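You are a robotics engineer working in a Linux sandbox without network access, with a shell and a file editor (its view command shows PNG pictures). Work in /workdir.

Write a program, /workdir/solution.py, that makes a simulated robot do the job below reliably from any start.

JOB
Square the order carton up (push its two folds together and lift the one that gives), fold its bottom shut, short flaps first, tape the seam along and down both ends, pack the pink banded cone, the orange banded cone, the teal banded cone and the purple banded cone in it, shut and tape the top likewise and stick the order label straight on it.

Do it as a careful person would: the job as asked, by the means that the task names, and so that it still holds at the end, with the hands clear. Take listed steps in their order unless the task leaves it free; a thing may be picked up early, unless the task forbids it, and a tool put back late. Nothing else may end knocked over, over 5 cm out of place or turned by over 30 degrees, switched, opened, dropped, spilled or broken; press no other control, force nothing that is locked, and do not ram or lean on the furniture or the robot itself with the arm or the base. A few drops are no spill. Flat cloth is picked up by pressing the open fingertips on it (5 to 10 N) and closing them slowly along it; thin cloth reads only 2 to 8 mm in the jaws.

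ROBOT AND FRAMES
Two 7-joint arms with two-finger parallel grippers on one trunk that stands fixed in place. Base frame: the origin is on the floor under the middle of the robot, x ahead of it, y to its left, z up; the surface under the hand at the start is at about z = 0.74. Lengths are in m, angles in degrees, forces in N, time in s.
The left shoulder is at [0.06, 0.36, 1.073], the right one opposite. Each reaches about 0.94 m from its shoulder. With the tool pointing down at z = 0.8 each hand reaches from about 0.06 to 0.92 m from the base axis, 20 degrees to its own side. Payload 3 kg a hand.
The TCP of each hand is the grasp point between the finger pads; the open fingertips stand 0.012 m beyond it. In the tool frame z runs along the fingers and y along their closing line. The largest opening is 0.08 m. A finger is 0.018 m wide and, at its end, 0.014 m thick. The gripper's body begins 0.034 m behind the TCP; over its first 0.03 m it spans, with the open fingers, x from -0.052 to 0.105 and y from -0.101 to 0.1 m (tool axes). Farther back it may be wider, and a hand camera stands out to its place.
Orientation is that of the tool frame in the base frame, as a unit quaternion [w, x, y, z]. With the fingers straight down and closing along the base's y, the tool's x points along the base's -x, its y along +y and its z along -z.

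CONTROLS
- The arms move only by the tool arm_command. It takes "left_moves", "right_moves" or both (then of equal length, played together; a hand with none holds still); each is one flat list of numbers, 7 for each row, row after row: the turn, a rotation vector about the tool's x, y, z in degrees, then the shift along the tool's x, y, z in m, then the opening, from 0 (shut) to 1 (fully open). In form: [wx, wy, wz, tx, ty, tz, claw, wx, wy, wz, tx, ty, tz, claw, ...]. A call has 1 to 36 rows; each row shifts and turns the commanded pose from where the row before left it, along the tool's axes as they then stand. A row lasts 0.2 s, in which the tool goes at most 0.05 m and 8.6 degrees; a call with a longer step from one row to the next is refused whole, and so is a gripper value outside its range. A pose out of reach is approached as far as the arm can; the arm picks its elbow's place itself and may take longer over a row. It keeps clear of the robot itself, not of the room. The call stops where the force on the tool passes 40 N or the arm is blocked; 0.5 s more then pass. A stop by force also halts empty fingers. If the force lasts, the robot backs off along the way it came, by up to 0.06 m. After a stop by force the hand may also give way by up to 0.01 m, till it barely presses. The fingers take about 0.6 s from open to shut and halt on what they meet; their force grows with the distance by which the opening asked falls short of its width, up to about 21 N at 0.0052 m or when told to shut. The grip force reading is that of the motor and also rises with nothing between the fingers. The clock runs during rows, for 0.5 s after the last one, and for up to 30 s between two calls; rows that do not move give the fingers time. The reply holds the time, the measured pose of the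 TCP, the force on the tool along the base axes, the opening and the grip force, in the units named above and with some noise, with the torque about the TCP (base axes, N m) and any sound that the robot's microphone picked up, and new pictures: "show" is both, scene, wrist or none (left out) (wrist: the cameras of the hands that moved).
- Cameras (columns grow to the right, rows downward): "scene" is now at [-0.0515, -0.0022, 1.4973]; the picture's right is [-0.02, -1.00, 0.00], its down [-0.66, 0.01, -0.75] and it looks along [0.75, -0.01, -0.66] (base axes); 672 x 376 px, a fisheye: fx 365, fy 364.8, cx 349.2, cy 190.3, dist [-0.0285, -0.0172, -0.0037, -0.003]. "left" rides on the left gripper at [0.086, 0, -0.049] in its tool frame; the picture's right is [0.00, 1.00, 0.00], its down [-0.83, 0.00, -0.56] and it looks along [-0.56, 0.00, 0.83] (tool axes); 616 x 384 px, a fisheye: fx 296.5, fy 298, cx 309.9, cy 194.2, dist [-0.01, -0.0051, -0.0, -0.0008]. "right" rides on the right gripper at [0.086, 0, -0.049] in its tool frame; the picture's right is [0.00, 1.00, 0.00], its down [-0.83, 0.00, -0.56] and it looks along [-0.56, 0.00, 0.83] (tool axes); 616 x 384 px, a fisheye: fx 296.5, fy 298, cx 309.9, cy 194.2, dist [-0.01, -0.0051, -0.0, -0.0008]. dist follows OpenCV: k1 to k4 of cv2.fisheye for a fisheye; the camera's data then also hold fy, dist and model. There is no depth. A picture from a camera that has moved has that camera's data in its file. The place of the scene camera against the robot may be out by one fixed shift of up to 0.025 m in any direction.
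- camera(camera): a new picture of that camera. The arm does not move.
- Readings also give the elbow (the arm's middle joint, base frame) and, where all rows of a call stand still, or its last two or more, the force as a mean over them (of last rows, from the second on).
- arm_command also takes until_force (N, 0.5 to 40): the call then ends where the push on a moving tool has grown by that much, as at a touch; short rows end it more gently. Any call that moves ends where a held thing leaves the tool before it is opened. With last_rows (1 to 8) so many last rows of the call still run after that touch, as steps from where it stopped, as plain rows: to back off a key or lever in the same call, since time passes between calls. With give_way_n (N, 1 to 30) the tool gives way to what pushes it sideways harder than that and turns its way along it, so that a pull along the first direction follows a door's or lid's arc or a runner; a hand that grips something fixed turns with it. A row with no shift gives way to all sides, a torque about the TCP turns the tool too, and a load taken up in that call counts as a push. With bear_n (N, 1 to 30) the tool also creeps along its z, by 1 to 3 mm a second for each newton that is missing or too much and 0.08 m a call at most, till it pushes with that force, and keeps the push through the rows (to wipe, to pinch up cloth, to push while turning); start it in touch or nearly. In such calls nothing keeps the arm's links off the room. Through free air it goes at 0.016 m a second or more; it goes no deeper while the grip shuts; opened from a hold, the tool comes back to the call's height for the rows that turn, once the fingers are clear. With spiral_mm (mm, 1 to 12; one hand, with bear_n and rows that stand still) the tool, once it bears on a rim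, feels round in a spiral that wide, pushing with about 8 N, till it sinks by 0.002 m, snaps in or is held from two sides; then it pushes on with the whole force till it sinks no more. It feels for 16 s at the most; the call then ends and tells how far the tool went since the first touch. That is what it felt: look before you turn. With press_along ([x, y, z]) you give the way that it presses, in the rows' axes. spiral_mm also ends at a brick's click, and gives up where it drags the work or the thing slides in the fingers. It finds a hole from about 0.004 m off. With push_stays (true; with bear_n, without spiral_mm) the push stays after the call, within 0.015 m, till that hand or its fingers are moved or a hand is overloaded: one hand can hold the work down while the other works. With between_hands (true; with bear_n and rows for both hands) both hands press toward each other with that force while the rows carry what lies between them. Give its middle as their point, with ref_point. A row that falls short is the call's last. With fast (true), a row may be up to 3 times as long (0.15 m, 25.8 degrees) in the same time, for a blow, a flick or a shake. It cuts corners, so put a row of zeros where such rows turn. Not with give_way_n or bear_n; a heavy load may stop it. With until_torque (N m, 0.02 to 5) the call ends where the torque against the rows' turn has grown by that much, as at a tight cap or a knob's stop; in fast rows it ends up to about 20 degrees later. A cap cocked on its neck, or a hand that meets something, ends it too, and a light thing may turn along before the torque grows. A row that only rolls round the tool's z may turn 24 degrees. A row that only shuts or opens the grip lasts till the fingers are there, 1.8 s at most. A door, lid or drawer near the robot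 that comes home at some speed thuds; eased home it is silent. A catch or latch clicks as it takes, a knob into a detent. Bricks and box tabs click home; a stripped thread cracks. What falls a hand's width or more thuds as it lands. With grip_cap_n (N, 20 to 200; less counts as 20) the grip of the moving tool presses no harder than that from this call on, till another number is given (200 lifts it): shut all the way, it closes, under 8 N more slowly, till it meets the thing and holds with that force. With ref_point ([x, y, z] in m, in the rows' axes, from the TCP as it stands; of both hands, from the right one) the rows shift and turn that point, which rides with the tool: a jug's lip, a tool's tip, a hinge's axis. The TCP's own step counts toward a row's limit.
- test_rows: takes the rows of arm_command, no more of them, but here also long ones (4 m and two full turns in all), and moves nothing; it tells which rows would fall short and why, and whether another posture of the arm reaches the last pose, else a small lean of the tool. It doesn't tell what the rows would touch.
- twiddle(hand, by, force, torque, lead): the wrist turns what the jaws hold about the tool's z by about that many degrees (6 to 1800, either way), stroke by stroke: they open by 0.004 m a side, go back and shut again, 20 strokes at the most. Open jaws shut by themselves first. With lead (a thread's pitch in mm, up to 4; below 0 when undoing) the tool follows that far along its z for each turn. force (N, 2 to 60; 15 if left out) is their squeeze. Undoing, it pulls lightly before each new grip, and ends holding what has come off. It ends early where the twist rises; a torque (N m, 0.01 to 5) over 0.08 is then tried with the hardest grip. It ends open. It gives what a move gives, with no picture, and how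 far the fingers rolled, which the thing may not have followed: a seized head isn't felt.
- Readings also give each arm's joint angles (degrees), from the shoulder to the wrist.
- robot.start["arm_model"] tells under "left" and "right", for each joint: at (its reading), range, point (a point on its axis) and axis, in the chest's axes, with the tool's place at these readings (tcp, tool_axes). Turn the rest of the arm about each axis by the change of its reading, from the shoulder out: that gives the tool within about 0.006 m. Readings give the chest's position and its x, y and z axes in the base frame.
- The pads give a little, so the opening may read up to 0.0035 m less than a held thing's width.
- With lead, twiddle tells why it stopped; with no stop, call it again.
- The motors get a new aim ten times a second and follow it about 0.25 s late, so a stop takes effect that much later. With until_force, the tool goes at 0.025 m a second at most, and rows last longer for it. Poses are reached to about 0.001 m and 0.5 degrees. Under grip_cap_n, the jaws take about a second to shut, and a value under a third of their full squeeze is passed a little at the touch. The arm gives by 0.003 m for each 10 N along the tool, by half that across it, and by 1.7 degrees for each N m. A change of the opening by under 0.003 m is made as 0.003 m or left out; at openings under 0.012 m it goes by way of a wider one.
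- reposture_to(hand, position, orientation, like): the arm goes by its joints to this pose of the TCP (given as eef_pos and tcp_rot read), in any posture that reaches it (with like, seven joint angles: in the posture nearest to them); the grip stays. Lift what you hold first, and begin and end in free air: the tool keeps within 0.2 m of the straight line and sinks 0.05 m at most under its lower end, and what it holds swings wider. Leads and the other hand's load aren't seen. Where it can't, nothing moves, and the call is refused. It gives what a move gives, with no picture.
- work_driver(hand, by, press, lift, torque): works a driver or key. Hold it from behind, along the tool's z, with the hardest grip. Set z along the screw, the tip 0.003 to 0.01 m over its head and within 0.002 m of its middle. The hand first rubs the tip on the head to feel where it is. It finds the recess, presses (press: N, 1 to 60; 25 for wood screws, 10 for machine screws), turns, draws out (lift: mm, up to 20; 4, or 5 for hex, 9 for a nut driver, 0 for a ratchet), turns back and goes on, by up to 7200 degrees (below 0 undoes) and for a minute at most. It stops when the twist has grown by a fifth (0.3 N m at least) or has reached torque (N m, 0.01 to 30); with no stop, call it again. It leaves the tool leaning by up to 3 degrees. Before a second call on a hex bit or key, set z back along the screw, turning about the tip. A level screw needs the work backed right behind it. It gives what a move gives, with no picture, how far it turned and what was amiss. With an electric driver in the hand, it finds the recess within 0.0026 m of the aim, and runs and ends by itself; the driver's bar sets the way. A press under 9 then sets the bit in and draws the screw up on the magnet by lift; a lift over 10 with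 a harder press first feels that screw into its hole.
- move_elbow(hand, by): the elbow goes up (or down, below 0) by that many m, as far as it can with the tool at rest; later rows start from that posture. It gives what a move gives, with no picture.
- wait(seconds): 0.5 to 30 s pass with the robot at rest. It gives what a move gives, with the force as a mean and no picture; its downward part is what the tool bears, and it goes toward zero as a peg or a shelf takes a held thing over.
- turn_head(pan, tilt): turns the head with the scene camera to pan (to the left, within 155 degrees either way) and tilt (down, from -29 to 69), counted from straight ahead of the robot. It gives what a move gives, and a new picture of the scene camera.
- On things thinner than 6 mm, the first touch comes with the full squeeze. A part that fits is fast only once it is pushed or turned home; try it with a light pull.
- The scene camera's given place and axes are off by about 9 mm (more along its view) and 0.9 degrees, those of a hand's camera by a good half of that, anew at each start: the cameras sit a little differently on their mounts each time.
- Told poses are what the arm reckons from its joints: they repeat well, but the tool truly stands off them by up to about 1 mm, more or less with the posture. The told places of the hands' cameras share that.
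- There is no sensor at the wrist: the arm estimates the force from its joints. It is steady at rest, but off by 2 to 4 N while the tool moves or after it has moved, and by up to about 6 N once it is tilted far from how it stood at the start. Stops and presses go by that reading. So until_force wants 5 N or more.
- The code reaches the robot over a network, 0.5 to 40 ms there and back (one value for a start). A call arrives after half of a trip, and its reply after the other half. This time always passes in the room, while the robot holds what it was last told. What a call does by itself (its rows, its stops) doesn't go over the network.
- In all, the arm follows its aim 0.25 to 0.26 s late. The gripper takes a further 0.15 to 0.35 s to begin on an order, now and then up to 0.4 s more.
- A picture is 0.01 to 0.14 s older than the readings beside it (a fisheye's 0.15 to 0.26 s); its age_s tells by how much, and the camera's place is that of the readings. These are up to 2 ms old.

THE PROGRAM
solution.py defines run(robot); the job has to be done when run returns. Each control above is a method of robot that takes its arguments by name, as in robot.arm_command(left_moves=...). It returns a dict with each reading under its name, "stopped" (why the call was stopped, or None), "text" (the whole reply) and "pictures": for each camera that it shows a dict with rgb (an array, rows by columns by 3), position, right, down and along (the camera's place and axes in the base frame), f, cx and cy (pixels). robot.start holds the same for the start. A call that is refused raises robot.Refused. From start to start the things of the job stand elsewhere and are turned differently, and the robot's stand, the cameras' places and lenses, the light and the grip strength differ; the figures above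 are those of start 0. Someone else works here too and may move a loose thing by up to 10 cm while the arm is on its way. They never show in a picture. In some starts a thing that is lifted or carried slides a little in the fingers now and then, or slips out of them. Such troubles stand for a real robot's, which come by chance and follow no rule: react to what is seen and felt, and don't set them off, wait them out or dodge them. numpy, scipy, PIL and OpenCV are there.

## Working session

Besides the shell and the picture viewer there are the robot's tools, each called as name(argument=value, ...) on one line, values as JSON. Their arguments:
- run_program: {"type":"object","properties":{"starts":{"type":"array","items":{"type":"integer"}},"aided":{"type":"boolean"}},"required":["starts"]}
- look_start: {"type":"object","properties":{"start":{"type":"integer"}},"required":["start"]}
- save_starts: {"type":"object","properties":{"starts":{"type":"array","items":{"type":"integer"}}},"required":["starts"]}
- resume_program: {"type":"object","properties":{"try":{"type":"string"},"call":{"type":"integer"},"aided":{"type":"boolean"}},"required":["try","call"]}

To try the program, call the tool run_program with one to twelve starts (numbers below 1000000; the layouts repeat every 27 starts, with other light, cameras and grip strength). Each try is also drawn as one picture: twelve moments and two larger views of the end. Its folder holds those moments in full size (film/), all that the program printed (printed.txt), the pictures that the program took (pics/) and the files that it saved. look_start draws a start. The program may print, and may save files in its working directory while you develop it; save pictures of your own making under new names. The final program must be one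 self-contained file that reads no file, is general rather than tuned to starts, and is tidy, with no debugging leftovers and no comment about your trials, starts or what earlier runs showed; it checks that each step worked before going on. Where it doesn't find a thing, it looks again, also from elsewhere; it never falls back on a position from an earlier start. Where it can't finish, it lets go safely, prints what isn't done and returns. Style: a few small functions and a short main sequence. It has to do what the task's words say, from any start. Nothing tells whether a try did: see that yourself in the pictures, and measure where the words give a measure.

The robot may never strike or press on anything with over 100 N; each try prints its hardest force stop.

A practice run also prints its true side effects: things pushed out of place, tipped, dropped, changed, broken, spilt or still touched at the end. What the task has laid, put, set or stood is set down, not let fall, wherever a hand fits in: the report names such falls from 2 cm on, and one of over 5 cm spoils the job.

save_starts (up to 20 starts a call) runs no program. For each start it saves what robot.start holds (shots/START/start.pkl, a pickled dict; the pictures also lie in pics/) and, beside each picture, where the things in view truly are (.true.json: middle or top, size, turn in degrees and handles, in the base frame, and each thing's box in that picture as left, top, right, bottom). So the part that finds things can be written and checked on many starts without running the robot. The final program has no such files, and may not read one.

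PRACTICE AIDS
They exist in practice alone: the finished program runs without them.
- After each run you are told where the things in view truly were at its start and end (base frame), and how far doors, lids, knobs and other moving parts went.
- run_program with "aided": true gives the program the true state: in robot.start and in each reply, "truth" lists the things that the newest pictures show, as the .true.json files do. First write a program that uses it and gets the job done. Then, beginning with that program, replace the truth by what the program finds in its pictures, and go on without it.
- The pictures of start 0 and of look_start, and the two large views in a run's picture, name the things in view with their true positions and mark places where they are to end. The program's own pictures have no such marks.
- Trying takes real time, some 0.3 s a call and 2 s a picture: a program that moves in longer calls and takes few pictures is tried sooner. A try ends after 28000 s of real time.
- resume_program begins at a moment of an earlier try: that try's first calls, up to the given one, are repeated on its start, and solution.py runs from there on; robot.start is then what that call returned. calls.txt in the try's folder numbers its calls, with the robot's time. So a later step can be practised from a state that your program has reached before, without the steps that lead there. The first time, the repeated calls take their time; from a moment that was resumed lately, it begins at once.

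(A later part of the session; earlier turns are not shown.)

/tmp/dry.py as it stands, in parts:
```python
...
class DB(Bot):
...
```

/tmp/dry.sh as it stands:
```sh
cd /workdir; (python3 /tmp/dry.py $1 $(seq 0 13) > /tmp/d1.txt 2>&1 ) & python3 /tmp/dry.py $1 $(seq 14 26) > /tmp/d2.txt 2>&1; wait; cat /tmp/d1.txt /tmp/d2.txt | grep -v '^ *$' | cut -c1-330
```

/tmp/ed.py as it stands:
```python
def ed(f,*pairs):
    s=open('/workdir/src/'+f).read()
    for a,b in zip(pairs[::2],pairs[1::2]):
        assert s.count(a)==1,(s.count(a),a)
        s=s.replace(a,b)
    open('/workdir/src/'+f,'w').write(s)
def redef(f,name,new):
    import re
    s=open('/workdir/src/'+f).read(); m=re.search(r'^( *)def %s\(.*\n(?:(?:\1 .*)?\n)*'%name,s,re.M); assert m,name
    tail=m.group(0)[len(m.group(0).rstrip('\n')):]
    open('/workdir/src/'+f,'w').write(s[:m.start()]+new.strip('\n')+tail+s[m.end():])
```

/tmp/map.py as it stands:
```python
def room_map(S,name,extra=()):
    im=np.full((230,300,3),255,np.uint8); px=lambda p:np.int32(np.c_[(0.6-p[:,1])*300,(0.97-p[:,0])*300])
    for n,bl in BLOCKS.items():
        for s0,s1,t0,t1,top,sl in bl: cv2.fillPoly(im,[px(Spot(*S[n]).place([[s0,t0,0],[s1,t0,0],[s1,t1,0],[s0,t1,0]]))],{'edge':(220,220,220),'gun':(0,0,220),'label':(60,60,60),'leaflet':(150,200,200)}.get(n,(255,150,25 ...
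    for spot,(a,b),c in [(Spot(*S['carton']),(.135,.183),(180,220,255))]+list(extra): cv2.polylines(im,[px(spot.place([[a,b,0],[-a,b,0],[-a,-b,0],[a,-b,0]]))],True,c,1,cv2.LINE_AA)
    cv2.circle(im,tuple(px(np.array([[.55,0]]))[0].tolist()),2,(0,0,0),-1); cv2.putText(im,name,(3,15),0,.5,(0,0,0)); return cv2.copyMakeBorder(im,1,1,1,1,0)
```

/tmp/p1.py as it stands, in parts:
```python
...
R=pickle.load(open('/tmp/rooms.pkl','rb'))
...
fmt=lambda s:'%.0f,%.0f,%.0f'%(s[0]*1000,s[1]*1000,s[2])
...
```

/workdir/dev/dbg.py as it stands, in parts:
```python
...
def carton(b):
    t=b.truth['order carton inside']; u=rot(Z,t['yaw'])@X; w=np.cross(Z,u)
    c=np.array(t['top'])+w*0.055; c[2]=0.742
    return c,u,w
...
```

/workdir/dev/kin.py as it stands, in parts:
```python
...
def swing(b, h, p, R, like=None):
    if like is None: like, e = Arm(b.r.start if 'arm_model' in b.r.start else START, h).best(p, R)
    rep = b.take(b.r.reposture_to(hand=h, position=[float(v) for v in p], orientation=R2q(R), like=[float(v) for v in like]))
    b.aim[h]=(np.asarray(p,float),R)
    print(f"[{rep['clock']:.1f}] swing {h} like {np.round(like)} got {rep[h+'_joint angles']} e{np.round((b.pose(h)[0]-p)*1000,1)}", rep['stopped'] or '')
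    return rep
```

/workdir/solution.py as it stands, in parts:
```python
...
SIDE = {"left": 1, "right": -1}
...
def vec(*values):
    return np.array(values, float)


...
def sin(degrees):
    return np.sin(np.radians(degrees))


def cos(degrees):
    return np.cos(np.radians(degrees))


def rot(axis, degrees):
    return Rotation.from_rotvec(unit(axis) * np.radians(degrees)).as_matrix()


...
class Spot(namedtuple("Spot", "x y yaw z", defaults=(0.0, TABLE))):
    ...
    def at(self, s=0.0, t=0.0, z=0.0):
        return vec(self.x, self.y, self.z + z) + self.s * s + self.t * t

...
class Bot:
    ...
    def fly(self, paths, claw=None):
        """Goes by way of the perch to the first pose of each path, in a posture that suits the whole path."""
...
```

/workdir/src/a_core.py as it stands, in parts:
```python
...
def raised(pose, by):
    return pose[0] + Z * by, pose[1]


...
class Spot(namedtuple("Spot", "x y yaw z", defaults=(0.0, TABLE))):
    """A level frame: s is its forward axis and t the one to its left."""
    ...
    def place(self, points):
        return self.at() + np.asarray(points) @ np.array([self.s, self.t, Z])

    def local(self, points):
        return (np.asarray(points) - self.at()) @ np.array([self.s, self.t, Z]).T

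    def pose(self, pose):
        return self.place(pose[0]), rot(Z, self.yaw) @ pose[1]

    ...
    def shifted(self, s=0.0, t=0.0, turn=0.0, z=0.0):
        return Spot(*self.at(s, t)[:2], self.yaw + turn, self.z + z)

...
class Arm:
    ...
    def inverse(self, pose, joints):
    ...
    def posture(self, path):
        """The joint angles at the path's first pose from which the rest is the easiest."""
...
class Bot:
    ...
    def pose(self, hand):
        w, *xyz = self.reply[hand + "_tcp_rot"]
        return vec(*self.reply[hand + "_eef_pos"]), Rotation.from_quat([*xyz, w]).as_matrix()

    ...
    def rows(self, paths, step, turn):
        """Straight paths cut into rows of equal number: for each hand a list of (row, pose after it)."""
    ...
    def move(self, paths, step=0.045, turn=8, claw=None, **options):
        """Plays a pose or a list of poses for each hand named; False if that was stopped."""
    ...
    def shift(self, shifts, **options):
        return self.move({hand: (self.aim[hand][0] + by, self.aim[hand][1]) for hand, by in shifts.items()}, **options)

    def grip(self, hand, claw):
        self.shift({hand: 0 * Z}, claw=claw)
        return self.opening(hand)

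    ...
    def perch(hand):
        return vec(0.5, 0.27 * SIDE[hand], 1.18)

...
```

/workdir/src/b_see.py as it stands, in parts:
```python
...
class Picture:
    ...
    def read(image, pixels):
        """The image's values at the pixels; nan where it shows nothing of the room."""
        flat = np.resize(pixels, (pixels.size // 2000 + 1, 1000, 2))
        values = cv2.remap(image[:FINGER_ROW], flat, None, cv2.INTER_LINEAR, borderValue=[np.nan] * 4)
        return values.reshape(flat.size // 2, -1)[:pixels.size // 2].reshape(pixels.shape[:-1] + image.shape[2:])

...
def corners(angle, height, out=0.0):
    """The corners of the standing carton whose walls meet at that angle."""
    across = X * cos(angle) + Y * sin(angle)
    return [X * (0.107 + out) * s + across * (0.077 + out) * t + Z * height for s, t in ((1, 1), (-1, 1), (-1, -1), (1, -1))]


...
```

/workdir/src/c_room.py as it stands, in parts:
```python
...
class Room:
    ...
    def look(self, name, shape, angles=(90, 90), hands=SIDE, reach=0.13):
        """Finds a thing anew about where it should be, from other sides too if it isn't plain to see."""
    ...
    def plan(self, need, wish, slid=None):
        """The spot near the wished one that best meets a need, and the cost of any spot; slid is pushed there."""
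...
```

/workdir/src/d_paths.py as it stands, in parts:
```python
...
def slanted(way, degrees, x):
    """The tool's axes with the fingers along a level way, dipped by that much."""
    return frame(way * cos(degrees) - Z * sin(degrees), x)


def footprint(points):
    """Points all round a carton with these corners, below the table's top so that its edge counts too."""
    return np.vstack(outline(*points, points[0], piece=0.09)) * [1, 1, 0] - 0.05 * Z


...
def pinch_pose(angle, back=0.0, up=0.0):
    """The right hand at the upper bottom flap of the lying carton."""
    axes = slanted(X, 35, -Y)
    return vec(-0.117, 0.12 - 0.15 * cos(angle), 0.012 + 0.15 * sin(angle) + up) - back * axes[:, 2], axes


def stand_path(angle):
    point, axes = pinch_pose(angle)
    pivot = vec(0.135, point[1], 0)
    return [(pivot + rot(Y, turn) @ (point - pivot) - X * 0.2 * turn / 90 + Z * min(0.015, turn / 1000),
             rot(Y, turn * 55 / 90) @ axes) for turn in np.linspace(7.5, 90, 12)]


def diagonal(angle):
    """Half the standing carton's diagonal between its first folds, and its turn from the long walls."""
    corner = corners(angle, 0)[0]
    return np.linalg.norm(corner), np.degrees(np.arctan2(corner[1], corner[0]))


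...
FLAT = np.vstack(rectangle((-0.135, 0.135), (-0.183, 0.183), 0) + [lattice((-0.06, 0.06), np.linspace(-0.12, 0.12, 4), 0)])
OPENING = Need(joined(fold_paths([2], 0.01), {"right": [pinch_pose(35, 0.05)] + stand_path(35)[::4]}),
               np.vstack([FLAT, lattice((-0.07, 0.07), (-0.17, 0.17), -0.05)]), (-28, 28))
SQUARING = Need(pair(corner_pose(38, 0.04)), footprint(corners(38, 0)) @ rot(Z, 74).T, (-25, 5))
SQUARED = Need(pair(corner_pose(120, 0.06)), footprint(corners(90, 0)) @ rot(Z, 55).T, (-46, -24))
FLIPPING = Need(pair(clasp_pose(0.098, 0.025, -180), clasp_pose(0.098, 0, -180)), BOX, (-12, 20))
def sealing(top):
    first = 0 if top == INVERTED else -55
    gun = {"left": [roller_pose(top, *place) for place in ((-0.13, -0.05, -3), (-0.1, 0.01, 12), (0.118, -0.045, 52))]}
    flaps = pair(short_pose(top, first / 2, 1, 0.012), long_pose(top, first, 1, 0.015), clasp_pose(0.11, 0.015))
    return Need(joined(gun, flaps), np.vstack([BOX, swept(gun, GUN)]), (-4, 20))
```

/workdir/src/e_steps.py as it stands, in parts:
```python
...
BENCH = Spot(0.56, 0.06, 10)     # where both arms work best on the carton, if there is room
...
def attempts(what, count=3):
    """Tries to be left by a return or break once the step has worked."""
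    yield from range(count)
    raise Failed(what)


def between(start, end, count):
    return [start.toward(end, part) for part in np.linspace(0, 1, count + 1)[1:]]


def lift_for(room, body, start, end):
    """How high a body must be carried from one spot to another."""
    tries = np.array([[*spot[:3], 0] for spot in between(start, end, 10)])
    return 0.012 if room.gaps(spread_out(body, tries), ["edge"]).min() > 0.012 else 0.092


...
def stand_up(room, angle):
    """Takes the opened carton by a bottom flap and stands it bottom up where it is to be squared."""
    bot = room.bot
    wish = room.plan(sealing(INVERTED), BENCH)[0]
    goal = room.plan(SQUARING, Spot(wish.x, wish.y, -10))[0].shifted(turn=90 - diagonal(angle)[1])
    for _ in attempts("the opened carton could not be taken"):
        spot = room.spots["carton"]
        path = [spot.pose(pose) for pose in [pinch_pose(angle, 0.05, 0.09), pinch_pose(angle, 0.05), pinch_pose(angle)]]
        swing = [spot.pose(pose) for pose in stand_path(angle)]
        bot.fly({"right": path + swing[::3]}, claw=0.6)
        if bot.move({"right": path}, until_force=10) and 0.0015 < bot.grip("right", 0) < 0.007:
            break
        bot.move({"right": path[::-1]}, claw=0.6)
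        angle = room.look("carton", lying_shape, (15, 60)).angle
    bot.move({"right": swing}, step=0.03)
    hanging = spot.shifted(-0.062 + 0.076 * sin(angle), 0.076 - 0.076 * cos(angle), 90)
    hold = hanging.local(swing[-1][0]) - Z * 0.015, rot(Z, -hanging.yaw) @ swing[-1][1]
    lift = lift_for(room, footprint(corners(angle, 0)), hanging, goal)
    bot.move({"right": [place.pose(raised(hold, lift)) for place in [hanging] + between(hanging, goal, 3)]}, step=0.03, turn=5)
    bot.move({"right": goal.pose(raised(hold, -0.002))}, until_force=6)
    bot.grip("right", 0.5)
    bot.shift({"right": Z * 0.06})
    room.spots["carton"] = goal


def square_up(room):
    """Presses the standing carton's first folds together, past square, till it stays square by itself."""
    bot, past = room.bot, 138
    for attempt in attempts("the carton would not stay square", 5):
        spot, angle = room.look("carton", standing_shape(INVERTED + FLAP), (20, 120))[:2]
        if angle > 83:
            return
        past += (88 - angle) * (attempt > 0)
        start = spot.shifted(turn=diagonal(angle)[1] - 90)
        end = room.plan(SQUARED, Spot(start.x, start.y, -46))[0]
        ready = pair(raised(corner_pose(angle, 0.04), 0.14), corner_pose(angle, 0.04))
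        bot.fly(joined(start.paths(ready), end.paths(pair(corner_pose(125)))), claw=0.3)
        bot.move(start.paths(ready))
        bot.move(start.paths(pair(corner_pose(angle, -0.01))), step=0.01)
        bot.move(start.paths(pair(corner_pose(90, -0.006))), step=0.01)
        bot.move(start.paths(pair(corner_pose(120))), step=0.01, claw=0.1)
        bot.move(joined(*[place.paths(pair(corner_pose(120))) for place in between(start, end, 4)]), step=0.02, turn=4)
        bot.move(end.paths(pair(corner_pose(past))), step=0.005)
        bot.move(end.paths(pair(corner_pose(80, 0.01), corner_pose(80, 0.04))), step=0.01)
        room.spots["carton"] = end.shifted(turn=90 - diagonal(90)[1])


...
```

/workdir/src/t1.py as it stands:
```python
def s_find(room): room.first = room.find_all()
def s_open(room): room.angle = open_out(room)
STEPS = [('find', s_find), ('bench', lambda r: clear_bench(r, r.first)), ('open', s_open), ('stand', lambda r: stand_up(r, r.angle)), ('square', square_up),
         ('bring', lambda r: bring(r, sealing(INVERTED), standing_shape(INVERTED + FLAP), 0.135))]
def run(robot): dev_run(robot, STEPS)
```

```bash
cd /workdir; cat dev/steps.py; cat /tmp/dry.py
```

```text
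def axes(psi): s=rot(Z,psi)@X; return s,np.cross(Z,s)
def short_flaps(b,c,s,c2=None,s2=None,a0=0):
    def at(c,s,a,gap=0,dz=0):
        t=np.cross(Z,s); r=np.interp(a,(0,90,170),(.058,.04,.033))
        RL=rot(t,5)@frame(-Z,t*cd(20)+s*sd(20)); RR=rot(Z,180)@RL
        return on_flap(c+s*.107+Z*(dz-.004),s,a,r,RL,gap,1),on_flap(c-s*.107+Z*(dz-.004),-s,a,r,RR,gap,1)
    l,r=at(c,s,0,.015,.06); swing(b,'left',*l[:2]); swing(b,'right',*r[:2])
    both(b,[at(c,s,0,.015,.06),at(c,s,0,.015)])
    both(b,[at(c,s,a) for a in (0,15,30,45,60,75,90,105,120,135,145)],step=.02)
    if c2 is not None:
        both(b,[at(c+(c2-c)*k,unit(s+(s2-s)*k),145) for k in (.25,.5,.75,1)],step=.02,turn=3); c,s=c2,s2
    both(b,[at(c,s,155)]); walls(b)
    both(b,[at(c,s,a) for a in (140,120,90)]+[at(c,s,90,.08)],step=.02)
def long_flaps(b,c,s):
    t=np.cross(Z,s); RL=frame(-Z*sd(63)-t*cd(63),t); RR=rot(Z,180)@RL
    def at(a,r,gap=0,dz=0): return on_flap(c+t*.077+Z*dz,t,a,r,RL,gap),on_flap(c-t*.077+Z*dz,-t,a,r,RR,gap)
    b.go(left=(b.pose('left')[0]+t*.12+Z*.05,),right=(b.pose('right')[0]-t*.12+Z*.05,))
    l,r=at(0,.058,.02,.08); swing(b,'left',*l[:2]); swing(b,'right',*r[:2])
    both(b,[at(0,.058,.015)])
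    both(b,[at(a,.058-.016*a/90) for a in (0,15,30,45,60,75,90)]+[at(90,.042,-.008)],step=.02); ff(b); walls(b)
    both(b,[at(a,.042) for a in (75,60)]+[at(45,.04,.04,.08)],step=.02)
def holder(c,s,sh,dz,kap=55,lam=48):
    d=rot(Z,kap)@s; R=frame(d*sd(lam)-Z*cd(lam),d); return tip(c+s*sh+Z*(.002+.009*sd(lam)+dz)+d*.009*cd(lam),R,1)
def flip(b,c,s,c2=None,s2=None,grip=.007):
    t=np.cross(Z,s); c2=c if c2 is None else c2; s2=s if s2 is None else s2
    def at(ph,z,gap=-grip,k=0):
        cc=c+(c2-c)*k; ss=unit(s+(s2-s)*k); t=np.cross(Z,ss); out=[]
        for o in (t,-t):
            tau=np.interp(ph,(0,40,120,180),(15,0,0,-35)); R=rot(t,ph)@frame(-o*cd(tau)-Z*sd(tau),-Z)
            out.append(tip(A(cc[0],cc[1],z)+o*(.079+.009*abs(sd(tau))+gap),R,1))
        return out
    l,r=at(0,1.05,.04); swing(b,'left',*l[:2],like=[14,16,0,133,95,45,-141]); swing(b,'right',*r[:2],like=[19,35,0,102,66,64,-131])
    both(b,[at(0,1.05,.04),at(0,.895,.02)]); both(b,[at(0,.895)],step=.005); ff(b); walls(b)
    both(b,[at(0,.93)],step=.01); ff(b); walls(b)
    both(b,[at(ph,np.interp(ph,(0,30,150,180),(.93,.98,.98,.9)),k=ph/180) for ph in range(15,91,15)]); ff(b); walls(b)
    both(b,[at(ph,np.interp(ph,(0,30,150,180),(.93,.98,.98,.9)),k=ph/180) for ph in range(105,181,15)]); ff(b); walls(b)
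    both(b,[at(180,.81,k=1)],step=.02); both(b,[at(180,.793,k=1)],step=.005); ff(b); walls(b)
    both(b,[at(180,.793,.02,k=1)],step=.005); both(b,[at(180,1.05,.05,k=1)]); walls(b)
def in_flap(hinge,out,a,r,R,gap=0,finger=0):
    d=Z*cd(a)+out*sd(a); n=-out*cd(a)+Z*sd(a)
    p=hinge+r*d+n*(.002+gap+abs(n@R[:,0])*.009+abs(n@R[:,1])*.007)
    return p-.012*R[:,2]+finger*.047*R[:,1]*np.sign(R[:,1]@out),R,1
def splay(b,c,s):
    t=np.cross(Z,s); RL=frame(-Z*cd(15)-t*sd(15),t); RR=rot(Z,180)@RL
    def at(a,gap=0,dz=0): return in_flap(c+t*.077+Z*dz,t,a,.058,RL,gap),in_flap(c-t*.077+Z*dz,-t,a,.058,RR,gap)
    l,r=at(0,.0,.07); swing(b,'left',*l[:2]); swing(b,'right',*r[:2]); both(b,[at(0,.004,.07),at(0,.004)],step=.02)
    both(b,[at(a) for a in range(15,106,15)],step=.02); ff(b); walls(b)
    both(b,[at(a) for a in (90,70)]+[at(50,.01,.1)],step=.02); walls(b)
    RL=rot(t,5)@frame(-Z,t*cd(20)+s*sd(20)); RR=rot(Z,180)@RL
    def at(a,gap=0,dz=0): return in_flap(c+s*.107+Z*(dz-.004),s,a,.058,RL,gap,1),in_flap(c-s*.107+Z*(dz-.004),-s,a,.058,RR,gap,1)
    b.go(left=(b.aim['left'][0]+t*.1,),right=(b.aim['right'][0]-t*.1,))
    l,r=at(0,.01,.07); swing(b,'left',*l[:2]); swing(b,'right',*r[:2]); both(b,[at(0,.01,.07),at(0,.01)],step=.02)
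    both(b,[at(a) for a in range(15,106,15)],step=.02); ff(b); walls(b)
    both(b,[at(a) for a in (90,70)]+[at(50,.01,.1)],step=.02); walls(b)
def pack(b,c,s,name,ds,dt):
    t=np.cross(Z,s); p=np.array(b.truth[name]['centre']); p[2]=.826
    R=rot(s,-(5-dt*333))@frame(-Z,-t)
    swing(b,'right',p+Z*.17,R); b.mv('right',p+Z*.06,R,.8); b.mv('right',p,R,step=.02); b.mv('right',None,None,0)
    Q=rot(t,-7*np.sign(ds)); g=A(c[0],c[1],.748)+s*ds+t*dt+Q@Z*.086
    b.go(right=[(p+Z*.2,R),(g+Z*.2,Q@R)]); b.mv('right',g+Z*.03); b.mv('right',g,step=.005); ff(b); walls(b)
    b.mv('right',None,None,.56); b.mv('right',g+Z*.15,show='wrist'); walls(b); b.tr(name)

def splay_short(b,c,s):
    t=np.cross(Z,s); RL=rot(t,5)@frame(-Z,t*cd(20)+s*sd(20)); RR=rot(Z,180)@RL
    def at(a,gap=0,dz=0): return in_flap(c+s*.107+Z*(dz-.004),s,a,.058,RL,gap,1),in_flap(c-s*.107+Z*(dz-.004),-s,a,.058,RR,gap,1)
    l,r=at(0,.01,.07); swing(b,'left',*l[:2]); swing(b,'right',*r[:2]); both(b,[at(0,.01,.07),at(0,.01)],step=.02)
    both(b,[at(a) for a in range(15,61,15)],step=.02); ff(b); walls(b)
    both(b,[at(a) for a in (40,20)]+[at(20,.01,.08)],step=.02); walls(b)
def out_flap(hinge,out,a,r,R,gap=0,finger=0):
    lean=np.degrees(np.arcsin(-R[:,2]@out))
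    return on_flap(hinge,out,a,r,R,gap+(.075-r)*np.tan(np.radians(max(0,-a-lean))),finger)
def close_short(b,c,s,a0):
    t=np.cross(Z,s); RL=rot(t,5)@frame(-Z,t*cd(20)+s*sd(20)); RR=rot(Z,180)@RL
    def at(a,gap=0,dz=0):
        r=np.interp(a,(0,90,170),(.058,.04,.033))
        return out_flap(c+s*.107+Z*(dz-.004),s,a,r,RL,gap,1),out_flap(c-s*.107+Z*(dz-.004),-s,a,r,RR,gap,1)
    l,r=at(a0,.012,.06); swing(b,'left',*l[:2]); swing(b,'right',*r[:2])
    both(b,[at(a0,.012,.06),at(a0,.012)])
    both(b,[at(a) for a in np.linspace(a0,160,14)],step=.02); ff(b); walls(b); both(b,[at(170)]); ff(b); walls(b)
    both(b,[at(a) for a in (140,120,90)]+[at(90,.1)],step=.02); walls(b)

F180=rot(Z,180)
def pin(c,s,sh,tt,kap,lam,dz=0):
    t=np.cross(Z,s); d=rot(Z,kap)@s; R=frame(d*sd(lam)-Z*cd(lam),-d); return tip(c+s*sh+t*tt+Z*(.002+.009*sd(lam)+dz),R,1)
def close_long(b,c,s,a0):
    t=np.cross(Z,s); RL=frame(-Z*sd(63)-t*cd(63),t); RR=rot(Z,180)@RL
    def at(a,gap=0,dz=0):
        r=np.interp(a,(0,90),(.058,.038))
        return out_flap(c+t*.077+Z*dz,t,a,r,RL,gap),out_flap(c-t*.077+Z*dz,-t,a,r,RR,gap)
    b.go(left=(b.pose('left')[0]+t*.12+Z*.05,),right=(b.pose('right')[0]-t*.12+Z*.05,))
    l,r=at(a0,.015); swing(b,'left',l[0]-l[1][:,2]*.11,l[1]); swing(b,'right',r[0]-r[1][:,2]*.11,r[1])
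    both(b,[at(a0,.015)])
    both(b,[at(a) for a in np.linspace(a0,90,12)]+[at(90,-.004)],step=.02); ff(b); walls(b); assert b.truth['order carton front top flap']['now']>85
    b.go(left=pin(c,s,0,.043,-90,38,-.008),right=pin(c,s,0,-.039,90,30,.002),step=.01); ff(b); walls(b)
    b.go(right=[pin(c,s,.045,-.02,100,30,.002),pin(c,s,.045,0,115,30,.002)],step=.01,turn=4); ff(b); walls(b)
    b.mv('right',*pin(c,s,.045,0,115,30,-.011),step=.005); ff(b)
    b.go(left=[pin(c,s,0,.06,-90,38,.03),pin(c,s,0,.15,-90,38,.12)]); ff(b); walls(b)
def tape(b,c,s,near=-8,far=52):
    t=np.cross(Z,s)
    def g(x,z,l,y=0): p,R=gun_pose(c+s*x+t*y+Z*z,t,l); return p,R@F180
    swing(b,'left',*g(-.02,.06,0,.16))
    b.go(left=[g(-.06,.04,0,.04),g(-.135,.03,near),g(-.135,-.055,near)]); b.mv('left',*g(-.113,-.055,near),step=.005); gs(b); qs(b)
    b.mv('left',*g(-.113,-.005,near),step=.005); gs(b)
    b.go(left=[g(-.104-.009*cd(a),-.001+.010*sd(a),near) for a in (30,60,90)]+[g(-.07,.009,near)],step=.005); gs(b); walls(b)
    p=b.aim['right'][0]; b.go(right=[(p+Z*.025,),pin(c,s,0,-.058,90,38,.02)]); walls(b); b.mv('right',*pin(c,s,0,-.058,90,38,-.011),step=.01); ff(b); qs(b)
    b.go(left=[g(0,.010,15),g(.09,.010,35),g(.105,.010,42)],step=.008); gs(b); walls(b)
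    b.go(left=[g(.105+.010*sd(a),.010*cd(a),42+(far-42)*a/90) for a in (30,60,90)]+[g(.116,-.055,far)],step=.005); gs(b); qs(b); walls(b)
    b.mv('left',*g(.116,-.055,36),turn=3); gs(b)
    b.mv('left',*g(.135,-.055,40),step=.005); gs(b)
    b.mv('left',*g(.135,.05,25),step=.01); gs(b); walls(b)
    b.mv('right',*pin(c,s,0,-.09,90,38,.08))
# dry run: kinematics and clearances only
__name__='x'; exec(open('/tmp/p1.py').read()); exec(open('/tmp/map.py').read())
def where():
    f=sys._getframe(2); n=[]
    while f and f.f_code.co_name!='<module>': n.append(f.f_code.co_name); f=f.f_back
    return '/'.join([x for x in n[::-1] if x not in('<lambda>','shift','grip','s_open')][-2:])
class Rob:
    Refused=KeyError
    start=ST
class DB(Bot):
    def __init__(s):
        Bot.__init__(s,Rob); s.q={h:vec(*ST[h+'_joint angles']) for h in SIDE}; s.W={}
    def note(s,k,v):
        s.W[k]=max(s.W.get(k,-1e9),v)
    def call(s,c,**a):
        if c=='reposture_to': s.q[a['hand']]=vec(*a['like'])
        return True
    def pose(s,h): return s.aim[h] if hasattr(s,'q') else Bot.pose(s,h)
    def move(s,paths,step=.045,turn=8,claw=None,**o):
        paths={h:p if isinstance(p,list) else [p] for h,p in paths.items()}; w=where()
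        for h,rows in s.rows(paths,.04,12).items():
            for _,pose in rows:
                s.q[h],e=s.arms[h].inverse(pose,s.q[h])
                if e>.008: s.note(w+' '+h[0]+' reach',e*1000)
                g=s.room.gaps(pose[0]+HAND@pose[1].T,['edge']+(list(CONES) if 'cone' in w else [])+(['gun'] if 'gun' in w else [])+(['label'] if 'take_label' in w else [])).min()
                if g<.008: s.note(w+' '+h[0]+' gap',-g*1000)
            s.aim[h]=rows[-1][1]
        return True
    def press(s,*a): return True
    def opening(s,h): return {'pick_cone':.033,'put_cone':.033,'stand_up':.003}.get(where().split('/')[-1],.022)
    def picture(s,h): return None
def dlook(s,name,shape,angles=(90,90),**k):
    s.n=getattr(s,'n',0)+(angles==(20,120)); return Fit(s.spots[name],{(2,60):35,(20,120):39 if s.n==1 else 89}.get(angles,90),1,1)
def dappr(s,name,hand,hover,shape=None): s.bot.move({hand:hover(s.spots[name])}); return s.spots[name]
Room.look,Room.approach=dlook,dappr
_plan=Room.plan
def dplan(s,*a):
    r=_plan(s,*a); s.out.append('%s(%.1f)'%(fmt(r[0]),r[1](r[0]))); return r
Room.plan=dplan
free_places=lambda room,p:[Spot(x,y) for y in (-.48,-.59) for x in (.58,.69)]
exec(open(sys.argv[1]).read())
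for k in (sys.argv[2:] or range(27)):
    bot=DB(); room=Room(bot); bot.room=room; room.out=[]; room.first=None; room.spots={n:Spot(*v) for n,v in R[str(k)].items()}
    try:
        for n,fn in STEPS[1:]: fn(room)
    except Failed as e: room.out.append('FAILED %s'%e)
    print(k,*dict.fromkeys(room.out),'\n     ','; '.join('%s %.0f'%(k,v*(-1 if 'gap' in k else 1)) for k,v in bot.W.items()),flush=True)
```

```bash
cd /workdir; cat dev/e24.py dev/e28.py dev/e29.py; ls dev runs | tr '\n' ' '
```

```text
def run(robot):
    b = Bot(robot); c=A(.596,.0625,.863); s,t=axes(17.7)
    close_long(b,c,s,-53); c,s,t=boxf(b,.123)
    G=rot(Z,2)@DOWN@F180; p=A(.6125,.3665,.77)
    swing(b,'left',p+Z*.2,G,like=[0,0,0,125,0,55,-178])
    b.mv('left',p+Z*.06,G,.8); b.mv('left',p,G,.8); b.mv('left',None,None,0); b.mv('left',p+Z*.25,None); gs(b)
    tape(b,c,s)
    b.mv('right',A(.5,-.2,1.1))
    q,R=gun_pose(c+t*.17+Z*.08,t,0); b.mv('left',q,R@F180); swing(b,'left',p+Z*.25,G,like=[0,0,0,125,0,55,-178]); b.mv('left',p+Z*.02,G); b.mv('left',p,G,step=.005); b.mv('left',None,None,.8); b.mv('left',p+Z*.25,None,1); walls(b)
def run(robot):
    b = Bot(robot); c=A(.599,.065,.863); s,t=axes(18)
    b.go(left=(A(.6,.35,1.05),))
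    e=A(.708,-.175,.815); d=X; w=np.cross(Z,d)
    swing(b,'right',*look_pose(e-d*.06+Z*.17,e+d*.03,-d)); b.pic('right')
    def hand(p,d,tau): return p,frame(d*cd(tau)-Z*sd(tau),-np.cross(Z,d))
    p,R=hand(e+d*.006,d,35)
    swing(b,'right',p-R[:,2]*.03+Z*.1-d*.03,R); qs(b)
    b.mv('right',p-d*.05,R,.4); b.pic('right'); b.mv('right',p,R,.4,step=.01); b.pic('right'); b.mv('right',None,None,0); b.pic('right'); walls(b,'right'); b.tr('order label')
    b.mv('right',p+Z*.01-d*.01,step=.005); b.pic('right'); b.mv('right',p+Z*.05-d*.03,step=.005); b.pic('right'); b.mv('right',p+Z*.15-d*.05,step=.01); walls(b,'right'); b.tr('order label'); b.pic('scene')
def run(robot):
    b = Bot(robot); b.claw['right']=0; c=A(.5985,.065,.865); s,t=axes(18.5)
    def hand(x,z,tau): return c-t*.037+s*x+Z*z,frame(s*cd(tau)-Z*sd(tau),-t)
    def see(): b.pic('left'); b.tr('order label')
    b.mv('right',*hand(-.043,.03,48),step=.005); see()
    b.mv('right',None,None,.2); see()
    b.mv('right',*hand(-.055,.034,52),step=.005); see()
    b.mv('right',*hand(-.075,.04,55),step=.005); see()
    b.mv('right',*hand(-.09,.06,55),step=.005); see()
    b.mv('right',*hand(-.06,.1,55),0); see()
    R=frame(-Z,-t)
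    b.mv('right',*tip(c-t*.037+s*.045+Z*.05,R)); b.mv('right',*tip(c-t*.037+s*.045-Z*.003,R),step=.01); see()
    b.mv('right',*tip(c-t*.037-s*.045-Z*.003,R),step=.005); see()
    b.mv('right',*tip(c-t*.037-s*.045+Z*.08,R),step=.01); see()
dev: base.py dbg.py e1.py e10.py e11.py e12.py e13.py e14.py e15.py e16.py e17.py e18.py e19.py e2.py e20.py e21.py e22.py e23.py e24.py e25.py e26.py e27.py e28.py e29.py e3.py e4.py e5.py e6.py e7.py e8.py e9.py kin.py off.py s1.py s2.py s3.py start.py steps.py  runs: 003_start0 004_start0 005_start16 006_start16 007_start16 008_start16 009_start16 010_start16 011_start16 012_start16 013_start16 014_start16 015_start16 016_start16 017_start16 018_start16 019_start16 020_start16 021_start16 022_start16 023_start16 024_start16 025_start16 026_start16 027_start16 028_start16 029_start16 030_start16 031_start16 032_start16 033_start16 034_start16 035_start16 036_start16 037_start16 038_start16 039_start16 040_start16 041_start16 042_start16 043_start16 044_start16 045_start16 046_start16 047_start10 047_start12 047_start13 047_start2 047_start23 047_start25 047_start26 047_start6 
```

```bash
cd /workdir; python3 - <<'E'
exec(open('/tmp/ed.py').read())
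ed('d_paths.py','(-46, -24))','(-28, -20))')
ed('e_steps.py','Spot(start.x, start.y, -46)','Spot(start.x, start.y, -28)')
ed('e_steps.py','''        bot.fly({"right": path + swing[::3]}, claw=0.6)''','''        hanging = spot.shifted(-0.062 + 0.076 * sin(angle), 0.076 - 0.076 * cos(angle), 90)
        hold = hanging.local(swing[-1][0]) - Z * 0.015, rot(Z, -hanging.yaw) @ swing[-1][1]
        bot.fly({"right": path + swing[::3] + [place.pose(hold) for place in between(hanging, goal, 3)]}, claw=0.6)''',
'''    hanging = spot.shifted(-0.062 + 0.076 * sin(angle), 0.076 - 0.076 * cos(angle), 90)
    hold = hanging.local(swing[-1][0]) - Z * 0.015, rot(Z, -hanging.yaw) @ swing[-1][1]
    lift''','''    lift''')
E
time bash /tmp/dry.sh src/t1.py
```

```text
0 562,80,-28(0.6) 562,80,-28(0.4) 561,88,5(0.1) 561,88,-10(0.0) 561,88,-28(0.0) 
1 507,141,5(2.7) 506,142,5(2.4) 553,139,0(0.2) 553,139,-10(0.0) 561,139,-28(0.0) 
      open_out r gap 2; open_out l gap 5
2 518,119,28(0.8) 518,119,28(0.6) 557,126,0(0.2) 557,126,-10(0.0) 557,126,-28(0.0) 
      stand_up/fly r reach 98; stand_up r reach 689; fly/clear r reach 617
3 540,130,-0(1.4) 552,129,0(0.2) 579,75,-0(0.2) 579,75,-10(0.0) 608,77,-28(0.1) 
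4 533,-25,-5(1.0) 537,-102,-13(0.4) 560,60,10(0.1) 545,17,-8(0.1) 562,17,-28(0.1) 
5 561,8,-20(0.3) 561,7,-20(0.1) 556,68,3(0.1) 556,68,-10(0.0) 569,68,-28(0.0) 
6 545,-6,-16(0.5) 545,-7,-16(0.1) 562,64,11(0.1) 562,64,-10(0.0) 562,64,-28(0.0) 
7 640,-42,5(0.3) 640,-42,5(0.2) 634,105,5(0.3) 622,24,-9(0.2) 661,24,-27(0.1) 
      stand_up/fly r reach 48; stand_up r reach 649; fly/clear r reach 707
8 606,79,3(0.5) 573,26,1(0.2) 594,66,7(0.1) 594,66,-10(0.0) 610,65,-28(0.1) 
9 556,10,-5(0.7) 556,10,-5(0.3) 592,56,6(0.1) 592,55,-10(0.0) 612,55,-28(0.1) 
10 504,157,14(2.7) 504,157,14(2.6) 532,154,-4(0.3) 531,155,-10(0.0) 532,155,-28(0.0) 
      open_out l gap 0; open_out r gap 2; fly/clear l gap 4
11 555,-39,5(0.6) 554,-37,5(0.3) 559,59,11(0.1) 558,25,-12(0.1) 567,25,-28(0.0) 
      stand_up r reach 642; fly/clear r reach 734
12 463,79,28(2.8) 463,79,28(2.4) 432,-100,-0(0.5) 432,-100,-10(0.0) 478,-20,-20(0.2) 
      pick_cone/fly r reach 43; pick_cone/dappr r reach 66; clear_bench/pick_cone r reach 66; open_out r gap 5; stand_up/fly r reach 129; stand_up r reach 681; fly/clear r reach 554
13 483,184,28(1.3) 483,184,28(0.9) 526,204,-4(0.4) 526,204,-10(0.0) 526,204,-28(0.0) 
      stand_up/fly r reach 84; stand_up r reach 587; fly/clear r reach 622
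14 588,127,0(1.2) 589,122,0(0.4) 631,136,0(0.3) 631,136,-10(0.0) 660,135,-26(0.1) 
15 533,73,15(2.0) 558,63,7(0.1) 558,63,-10(0.0) 562,63,-28(0.0) 
      open_out l gap 2; fly/clear l gap 8
16 567,92,-3(0.5) 559,28,-1(0.2) 595,70,7(0.1) 595,70,-10(0.0) 611,70,-28(0.1) 
17 564,61,-22(0.3) 564,61,-22(0.1) 559,69,9(0.1) 559,69,-10(0.0) 560,69,-28(0.0) 
18 479,165,-28(2.3) 482,163,-28(1.6) 505,205,-4(0.5) 504,199,-11(0.0) 504,199,-28(0.0) 
      open_out l gap 5
19 599,78,3(1.0) 598,78,3(0.8) 632,106,0(0.3) 632,106,-10(0.0) 664,105,-26(0.1) 
20 538,136,18(1.3) 556,134,-2(0.2) 556,134,-10(0.0) 561,134,-28(0.0) 
      open_out l gap 4; stand_up r reach 723; fly/clear r reach 777
21 523,148,3(1.3) 523,148,3(1.1) 558,57,6(0.2) 558,57,-10(0.0) 559,57,-28(0.0) 
22 526,61,7(1.7) 522,39,9(1.3) 561,60,10(0.1) 560,60,-10(0.0) 564,60,-28(0.0) 
      open_out r gap 4; stand_up r reach 679; fly/clear r reach 754
23 486,100,-28(1.3) 494,100,-28(0.4) 511,72,-4(0.3) 511,72,-10(0.0) 511,72,-28(0.0) 
24 577,35,-28(0.4) 577,35,-28(0.1) 556,67,6(0.1) 555,67,-10(0.0) 561,67,-28(0.0) 
25 545,98,3(0.7) 544,98,3(0.3) 560,60,10(0.0) 560,60,-10(0.0) 561,60,-28(0.0) 
26 494,123,-28(0.5) 472,-29,-3(0.3) 472,-29,-10(0.0) 477,43,-20(0.2) 
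real	1m3.691s
user	1m55.152s
sys	0m5.116s
```

```bash
cd /workdir; cat > /tmp/q1.py <<'E'
exec(open('/tmp/dry.py').read().split("exec(open(sys.argv[1])")[0])
bot=DB(); A=bot.arms['right']; print(A.limits.T)
for spot,goal in ((Spot(.554,-.037,5),Spot(.558,.025,-12)),(Spot(.518,.119,28),Spot(.557,.126,-10))):
    angle=35; goal=goal.shifted(turn=90-diagonal(angle)[1])
    path = [spot.pose(pose) for pose in [pinch_pose(angle, 0.05, 0.09), pinch_pose(angle, 0.05), pinch_pose(angle)]]
    swing = [spot.pose(pose) for pose in stand_path(angle)]
    hanging = spot.shifted(-0.062 + 0.076 * sin(angle), 0.076 - 0.076 * cos(angle), 90)
    hold = hanging.local(swing[-1][0]) - Z * 0.015, rot(Z, -hanging.yaw) @ swing[-1][1]
    P=[(bot.perch('right'),path[0][1])]+path+swing[::3]+[place.pose(hold) for place in between(hanging, goal, 3)]
    q=vec(*A.posture(P))
    for p in P:
        q,e=A.inverse(p,q); print(p[0].round(3),q.round(),round(e,3))
E
python3 /tmp/q1.py
```

```text
[[-160.  -95. -160.   10. -160.  -29. -205.]
 [ 160.   95.  160.  170.  160.  175.  115.]]
[ 0.5  -0.27  1.18] [  5. -40.   3. 162. -21.   3. -66.] 0.0
[ 0.397 -0.054  0.957] [-35. -59.  80. 159. -59. -18.  29.] 0.0
[ 0.397 -0.054  0.867] [-42. -90.  95. 154. -57. -29.  54.] 0.062
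[ 0.438 -0.05   0.838] [-50. -95.  98. 148. -51. -29.  54.] 0.08
[ 0.436 -0.05   0.878] [-53. -82.  93. 149. -59. -29.  46.] 0.067
[ 0.454 -0.049  0.966] [ -62.  -56.   84.  131. -106.  -29.   66.] 0.06
[ 0.497 -0.045  1.015] [ -79.  -52.   87.  106. -123.  -29.   80.] 0.203
[ 0.552 -0.04   1.024] [ -99.  -55.   91.   78. -124.  -29.   86.] 0.38
[ 0.592 -0.03   0.992] [-112.  -60.   91.   59. -117.  -29.  101.] 0.492
[ 0.595 -0.022  0.992] [-113.  -60.   90.   57. -116.  -29.  113.] 0.5
[ 0.597 -0.013  0.992] [-108.  -68.   73.   54. -110.  -29.  115.] 0.577
[ 0.5  -0.27  1.18] [  -5.  -22.   -5.  137. -118.  -29.    7.] 0.026
[0.38  0.042 0.957] [  53.   -1.   -1.  144. -127.   25.   54.] 0.0
[0.38  0.042 0.867] [  55.   13.   -0.  142. -138.   33.   69.] 0.0
[0.416 0.062 0.838] [  53.   21.   -1.  134. -142.   33.   72.] 0.0
[0.415 0.061 0.878] [  51.   15.   -1.  134. -134.   24.   62.] 0.0
[0.43  0.069 0.966] [ 45.   6.  -1. 136. -74.  10.  -3.] 0.0
[0.469 0.09  1.015] [ 47.   6.   1. 127. -18.  26. -55.] 0.0
[0.517 0.115 1.024] [ 46.  17.   0. 105.  -4.  49. -69.] 0.0
[0.569 0.117 0.992] [ 44.  30.  -1.  87.   1.  62. -58.] 0.0
[0.585 0.102 0.992] [ 42.  31.  -1.  87.   1.  63. -42.] 0.0
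[0.597 0.09  0.992] [ 41.  31.  -1.  86.   1.  63. -26.] 0.0
```

```bash
cd /workdir; python3 - <<'E'
exec(open('/tmp/ed.py').read())
redef('e_steps.py','stand_up','''
def stand_up(room, angle):
    """Takes the opened carton by a bottom flap and stands it bottom up where it is to be squared."""
    bot = room.bot
    wish = room.plan(sealing(INVERTED), BENCH)[0]
    goal = room.plan(SQUARING, Spot(wish.x, wish.y, -10))[0].shifted(turn=90 - diagonal(angle)[1])
    for _ in attempts("the opened carton could not be taken"):
        spot = room.spots["carton"]
        hand = "right" if spot.at(-0.3)[1] > 0.02 else "left"
        path = [spot.pose(pose) for pose in [pinch_pose(angle, 0.05, 0.09), pinch_pose(angle, 0.05), pinch_pose(angle)]]
        swing = [spot.pose(pose) for pose in stand_path(angle)]
        hanging = spot.shifted(-0.062 + 0.076 * sin(angle), 0.076 - 0.076 * cos(angle), 90)
        hold = hanging.local(swing[-1][0]) - Z * 0.015, rot(Z, -hanging.yaw) @ swing[-1][1]
        bot.fly({hand: path + swing[::3] + [place.pose(hold) for place in between(hanging, goal, 3)]}, claw=0.6)
        if bot.move({hand: path}, until_force=10) and 0.0015 < bot.grip(hand, 0) < 0.007:
            break
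        bot.move({hand: path[::-1]}, claw=0.6)
        angle = room.look("carton", lying_shape, (15, 60)).angle
    bot.move({hand: swing}, step=0.03)
    lift = lift_for(room, footprint(corners(angle, 0)), hanging, goal)
    bot.move({hand: [place.pose(raised(hold, lift)) for place in [hanging] + between(hanging, goal, 3)]}, step=0.03, turn=5)
    bot.move({hand: goal.pose(raised(hold, -0.002))}, until_force=6)
    bot.grip(hand, 0.5)
    bot.shift({hand: Z * 0.06})
    room.spots["carton"] = goal
''')
E
bash /tmp/dry.sh src/t1.py | grep -B1 '^   ' | grep -v '^--' | cut -c1-170
```

```text
1 507,141,5(2.7) 506,142,5(2.4) 553,139,0(0.2) 553,139,-10(0.0) 561,139,-28(0.0) 
      open_out r gap 2; open_out l gap 5
2 518,119,28(0.8) 518,119,28(0.6) 557,126,0(0.2) 557,126,-10(0.0) 557,126,-28(0.0) 
      stand_up l reach 250; fly/clear l reach 176
4 533,-25,-5(1.0) 537,-102,-13(0.4) 560,60,10(0.1) 545,17,-8(0.1) 562,17,-28(0.1) 
      stand_up/fly l reach 15; stand_up l reach 205; fly/clear l reach 319
7 640,-42,5(0.3) 640,-42,5(0.2) 634,105,5(0.3) 622,24,-9(0.2) 661,24,-27(0.1) 
      stand_up l reach 217; fly/clear l reach 348
10 504,157,14(2.7) 504,157,14(2.6) 532,154,-4(0.3) 531,155,-10(0.0) 532,155,-28(0.0) 
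      open_out l gap 0; open_out r gap 2; fly/clear l gap 4
11 555,-39,5(0.6) 554,-37,5(0.3) 559,59,11(0.1) 558,25,-12(0.1) 567,25,-28(0.0) 
      stand_up l reach 206; fly/clear l reach 343
12 463,79,28(2.8) 463,79,28(2.4) 432,-100,-0(0.5) 432,-100,-10(0.0) 478,-20,-20(0.2) 
      pick_cone/fly r reach 43; pick_cone/dappr r reach 66; clear_bench/pick_cone r reach 66; open_out r gap 5; stand_up l reach 172; fly/clear l reach 275
13 483,184,28(1.3) 483,184,28(0.9) 526,204,-4(0.4) 526,204,-10(0.0) 526,204,-28(0.0) 
      stand_up/fly r reach 84; stand_up r reach 587; fly/clear r reach 622
15 533,73,15(2.0) 558,63,7(0.1) 558,63,-10(0.0) 562,63,-28(0.0) 
      open_out l gap 2; fly/clear l gap 8; stand_up l reach 203; fly/clear l reach 341
18 479,165,-28(2.3) 482,163,-28(1.6) 505,205,-4(0.5) 504,199,-11(0.0) 504,199,-28(0.0) 
      open_out l gap 5
20 538,136,18(1.3) 556,134,-2(0.2) 556,134,-10(0.0) 561,134,-28(0.0) 
      open_out l gap 4; stand_up r reach 723; fly/clear r reach 777
22 526,61,7(1.7) 522,39,9(1.3) 561,60,10(0.1) 560,60,-10(0.0) 564,60,-28(0.0) 
      open_out r gap 4; stand_up l reach 206; fly/clear l reach 342
```

```bash
cd /workdir; cat > /tmp/q1.py <<'E'
exec(open('/tmp/dry.py').read().split("exec(open(sys.argv[1])")[0])
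bot=DB()
for spot,goal in [(Spot(x,y,yaw),Spot(.558,.08,-10)) for x in (.48,.56) for y in (-.08,.05,.18) for yaw in (-28,-10,5,28)]:
  out=[]
  for hand in SIDE:
   for roll in (0,180):
    A=bot.arms[hand]; F=rot(Z,roll)
    angle=35; g=goal.shifted(turn=90-diagonal(angle)[1])
    path = [spot.pose(pose) for pose in [pinch_pose(angle, 0.05, 0.09), pinch_pose(angle, 0.05), pinch_pose(angle)]]
    swing = [spot.pose(pose) for pose in stand_path(angle)]
    hanging = spot.shifted(-0.062 + 0.076 * sin(angle), 0.076 - 0.076 * cos(angle), 90)
    hold = hanging.local(swing[-1][0]) - Z * 0.015, rot(Z, -hanging.yaw) @ swing[-1][1]
    P=[(bot.perch(hand),path[0][1])]+path+swing[::3]+[place.pose(hold) for place in between(hanging, g, 3)]
    P=[(p,R@F) for p,R in P]
    q=vec(*A.posture(P)); bot.aim[hand]=P[0]; E=0; m=99; mar=99
    for _,p in bot.rows({hand:P[1:]},.04,8)[hand]:
        q,e=A.inverse(p,q); E=max(E,e); m=min(m,abs(q[5])); mar=min(mar,(q-A.limits[:,0]).min(),(A.limits[:,1]-q).min())
    out.append('%s%d e%3.0f s%2.0f m%2.0f'%(hand[0],roll//180,E*1000,m,mar))
  print(fmt(spot),' | '.join(out))
E
python3 /tmp/q1.py
```

```text
480,-80,-28 l0 e497 s20 m 0 | l1 e843 s19 m 0 | r0 e  1 s46 m16 | r1 e 26 s46 m 0
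480,-80,-10 l0 e121 s 1 m 0 | l1 e  1 s 0 m 3 | r0 e  1 s20 m 6 | r1 e 83 s21 m 0
480,-80,5 l0 e195 s15 m 0 | l1 e  1 s15 m11 | r0 e  1 s 0 m 0 | r1 e153 s 8 m 0
480,-80,28 l0 e195 s47 m 0 | l1 e  1 s47 m20 | r0 e259 s 1 m 0 | r1 e259 s 1 m 0
480,50,-28 l0 e232 s11 m 0 | l1 e843 s18 m 0 | r0 e  1 s47 m19 | r1 e 14 s47 m 0
480,50,-10 l0 e153 s 0 m 0 | l1 e  0 s 5 m 2 | r0 e  1 s22 m12 | r1 e 45 s22 m 0
480,50,5 l0 e118 s 4 m 0 | l1 e  1 s14 m 6 | r0 e  1 s 0 m 5 | r1 e 98 s 7 m 0
480,50,28 l0 e202 s46 m 0 | l1 e  1 s46 m17 | r0 e557 s20 m 0 | r1 e235 s 7 m 0
480,180,-28 l0 e411 s 3 m 0 | l1 e411 s 2 m 0 | r0 e  1 s47 m20 | r1 e 14 s47 m 0
480,180,-10 l0 e411 s 1 m 0 | l1 e140 s 0 m 0 | r0 e  1 s23 m14 | r1 e 18 s23 m 0
480,180,5 l0 e246 s13 m 0 | l1 e 94 s12 m 0 | r0 e  1 s 1 m 6 | r1 e 56 s 9 m 0
480,180,28 l0 e221 s40 m 0 | l1 e  1 s40 m10 | r0 e580 s17 m 0 | r1 e568 s18 m 0
560,-80,-28 l0 e471 s 2 m 0 | l1 e842 s20 m 0 | r0 e  1 s43 m19 | r1 e 36 s43 m 0
560,-80,-10 l0 e185 s 0 m 0 | l1 e543 s 2 m 0 | r0 e  1 s20 m12 | r1 e 99 s20 m 0
560,-80,5 l0 e187 s15 m 0 | l1 e  1 s15 m13 | r0 e116 s 2 m 0 | r1 e189 s10 m 0
560,-80,28 l0 e188 s46 m 0 | l1 e  1 s46 m20 | r0 e766 s 0 m 0 | r1 e498 s 0 m 0
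560,50,-28 l0 e411 s 1 m 0 | l1 e118 s 0 m 0 | r0 e  1 s46 m20 | r1 e 14 s46 m 0
560,50,-10 l0 e154 s 3 m 0 | l1 e  1 s 6 m12 | r0 e  1 s22 m14 | r1 e 53 s22 m 0
560,50,5 l0 e118 s 0 m 0 | l1 e  1 s13 m12 | r0 e  1 s 1 m 6 | r1 e114 s 5 m 0
560,50,28 l0 e191 s46 m 0 | l1 e  1 s46 m19 | r0 e190 s 5 m 0 | r1 e554 s24 m 0
560,180,-28 l0 e 21 s 2 m 0 | l1 e411 s 1 m 0 | r0 e  1 s47 m21 | r1 e 14 s47 m 0
560,180,-10 l0 e411 s 3 m 0 | l1 e  1 s 1 m 1 | r0 e  1 s22 m15 | r1 e 29 s22 m 0
560,180,5 l0 e162 s 1 m 0 | l1 e  0 s11 m 5 | r0 e  1 s 0 m 7 | r1 e 71 s 7 m 0
560,180,28 l0 e205 s36 m 0 | l1 e  1 s36 m16 | r0 e516 s17 m 0 | r1 e567 s19 m 0
```

```bash
cd /workdir; python3 - <<'E'
exec(open('/tmp/ed.py').read())
redef('d_paths.py','pinch_pose','''
def pinch_pose(angle, side, back=0.0, up=0.0):
    """The hand of that side at the upper bottom flap of the lying carton."""
    axes = slanted(X, 35, Y * side) @ rot(Y, 15)
    return vec(-0.117, 0.12 - 0.15 * cos(angle), 0.012 + 0.15 * sin(angle) + up) - back * axes[:, 2], axes
''')
ed('d_paths.py','def stand_path(angle):\n    point, axes = pinch_pose(angle)','def stand_path(angle, side):\n    point, axes = pinch_pose(angle, side)',
 '[pinch_pose(35, 0.05)] + stand_path(35)[::4]','[pinch_pose(35, -1, 0.05)] + stand_path(35, -1)[::4]')
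ed('e_steps.py','''        hand = "right" if spot.at(-0.3)[1] > 0.02 else "left"
        path = [spot.pose(pose) for pose in [pinch_pose(angle, 0.05, 0.09), pinch_pose(angle, 0.05), pinch_pose(angle)]]
        swing = [spot.pose(pose) for pose in stand_path(angle)]
''','''        hand = "right" if spot.yaw < 40 * spot.y else "left"
        path = [spot.pose(pinch_pose(angle, SIDE[hand], *off)) for off in ((0.05, 0.09), (0.05, 0), (0, 0))]
        swing = [spot.pose(pose) for pose in stand_path(angle, SIDE[hand])]
''')
E
bash /tmp/dry.sh src/t1.py | grep -B1 '^   ' | grep -v '^--' | cut -c1-170
```

```text
1 500,139,2(2.5) 499,139,2(2.2) 553,139,0(0.2) 553,139,-10(0.0) 561,139,-28(0.0) 
      open_out l gap 5; fly/clear r reach 529
10 504,157,14(3.1) 504,157,14(3.0) 532,154,-4(0.3) 531,155,-10(0.0) 532,155,-28(0.0) 
      open_out l gap 1; open_out r gap 2; fly/clear l gap 4
12 450,80,-28(4.0) 455,38,-27(0.8) 432,-100,-0(0.5) 432,-100,-10(0.0) 478,-20,-20(0.2) 
      pick_cone/fly r reach 43; pick_cone/dappr r reach 66; clear_bench/pick_cone r reach 66
13 457,161,-28(1.7) 470,130,-28(0.3) 470,130,-28(0.2) 526,204,-4(0.4) 526,204,-10(0.0) 526,204,-28(0.0) 
      fly/clear r reach 31
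14 588,127,-0(1.2) 590,37,-0(0.4) 631,136,0(0.3) 631,136,-10(0.0) 660,135,-26(0.1) 
      stand_up r reach 35; fly/clear r reach 59
15 533,73,15(2.0) 558,63,7(0.1) 558,63,-10(0.0) 562,63,-28(0.0) 
      open_out l gap 2; fly/clear l gap 8
18 457,130,-28(1.4) 460,130,-28(0.8) 505,205,-4(0.5) 504,199,-11(0.0) 504,199,-28(0.0) 
      fly/clear r reach 45
```

```bash
cd /workdir; ./mk.sh src/a_core.py src/b_see.py src/c_room.py src/d_paths.py src/e_steps.py src/dbg.py src/t1.py
```

```text
(no output)
```

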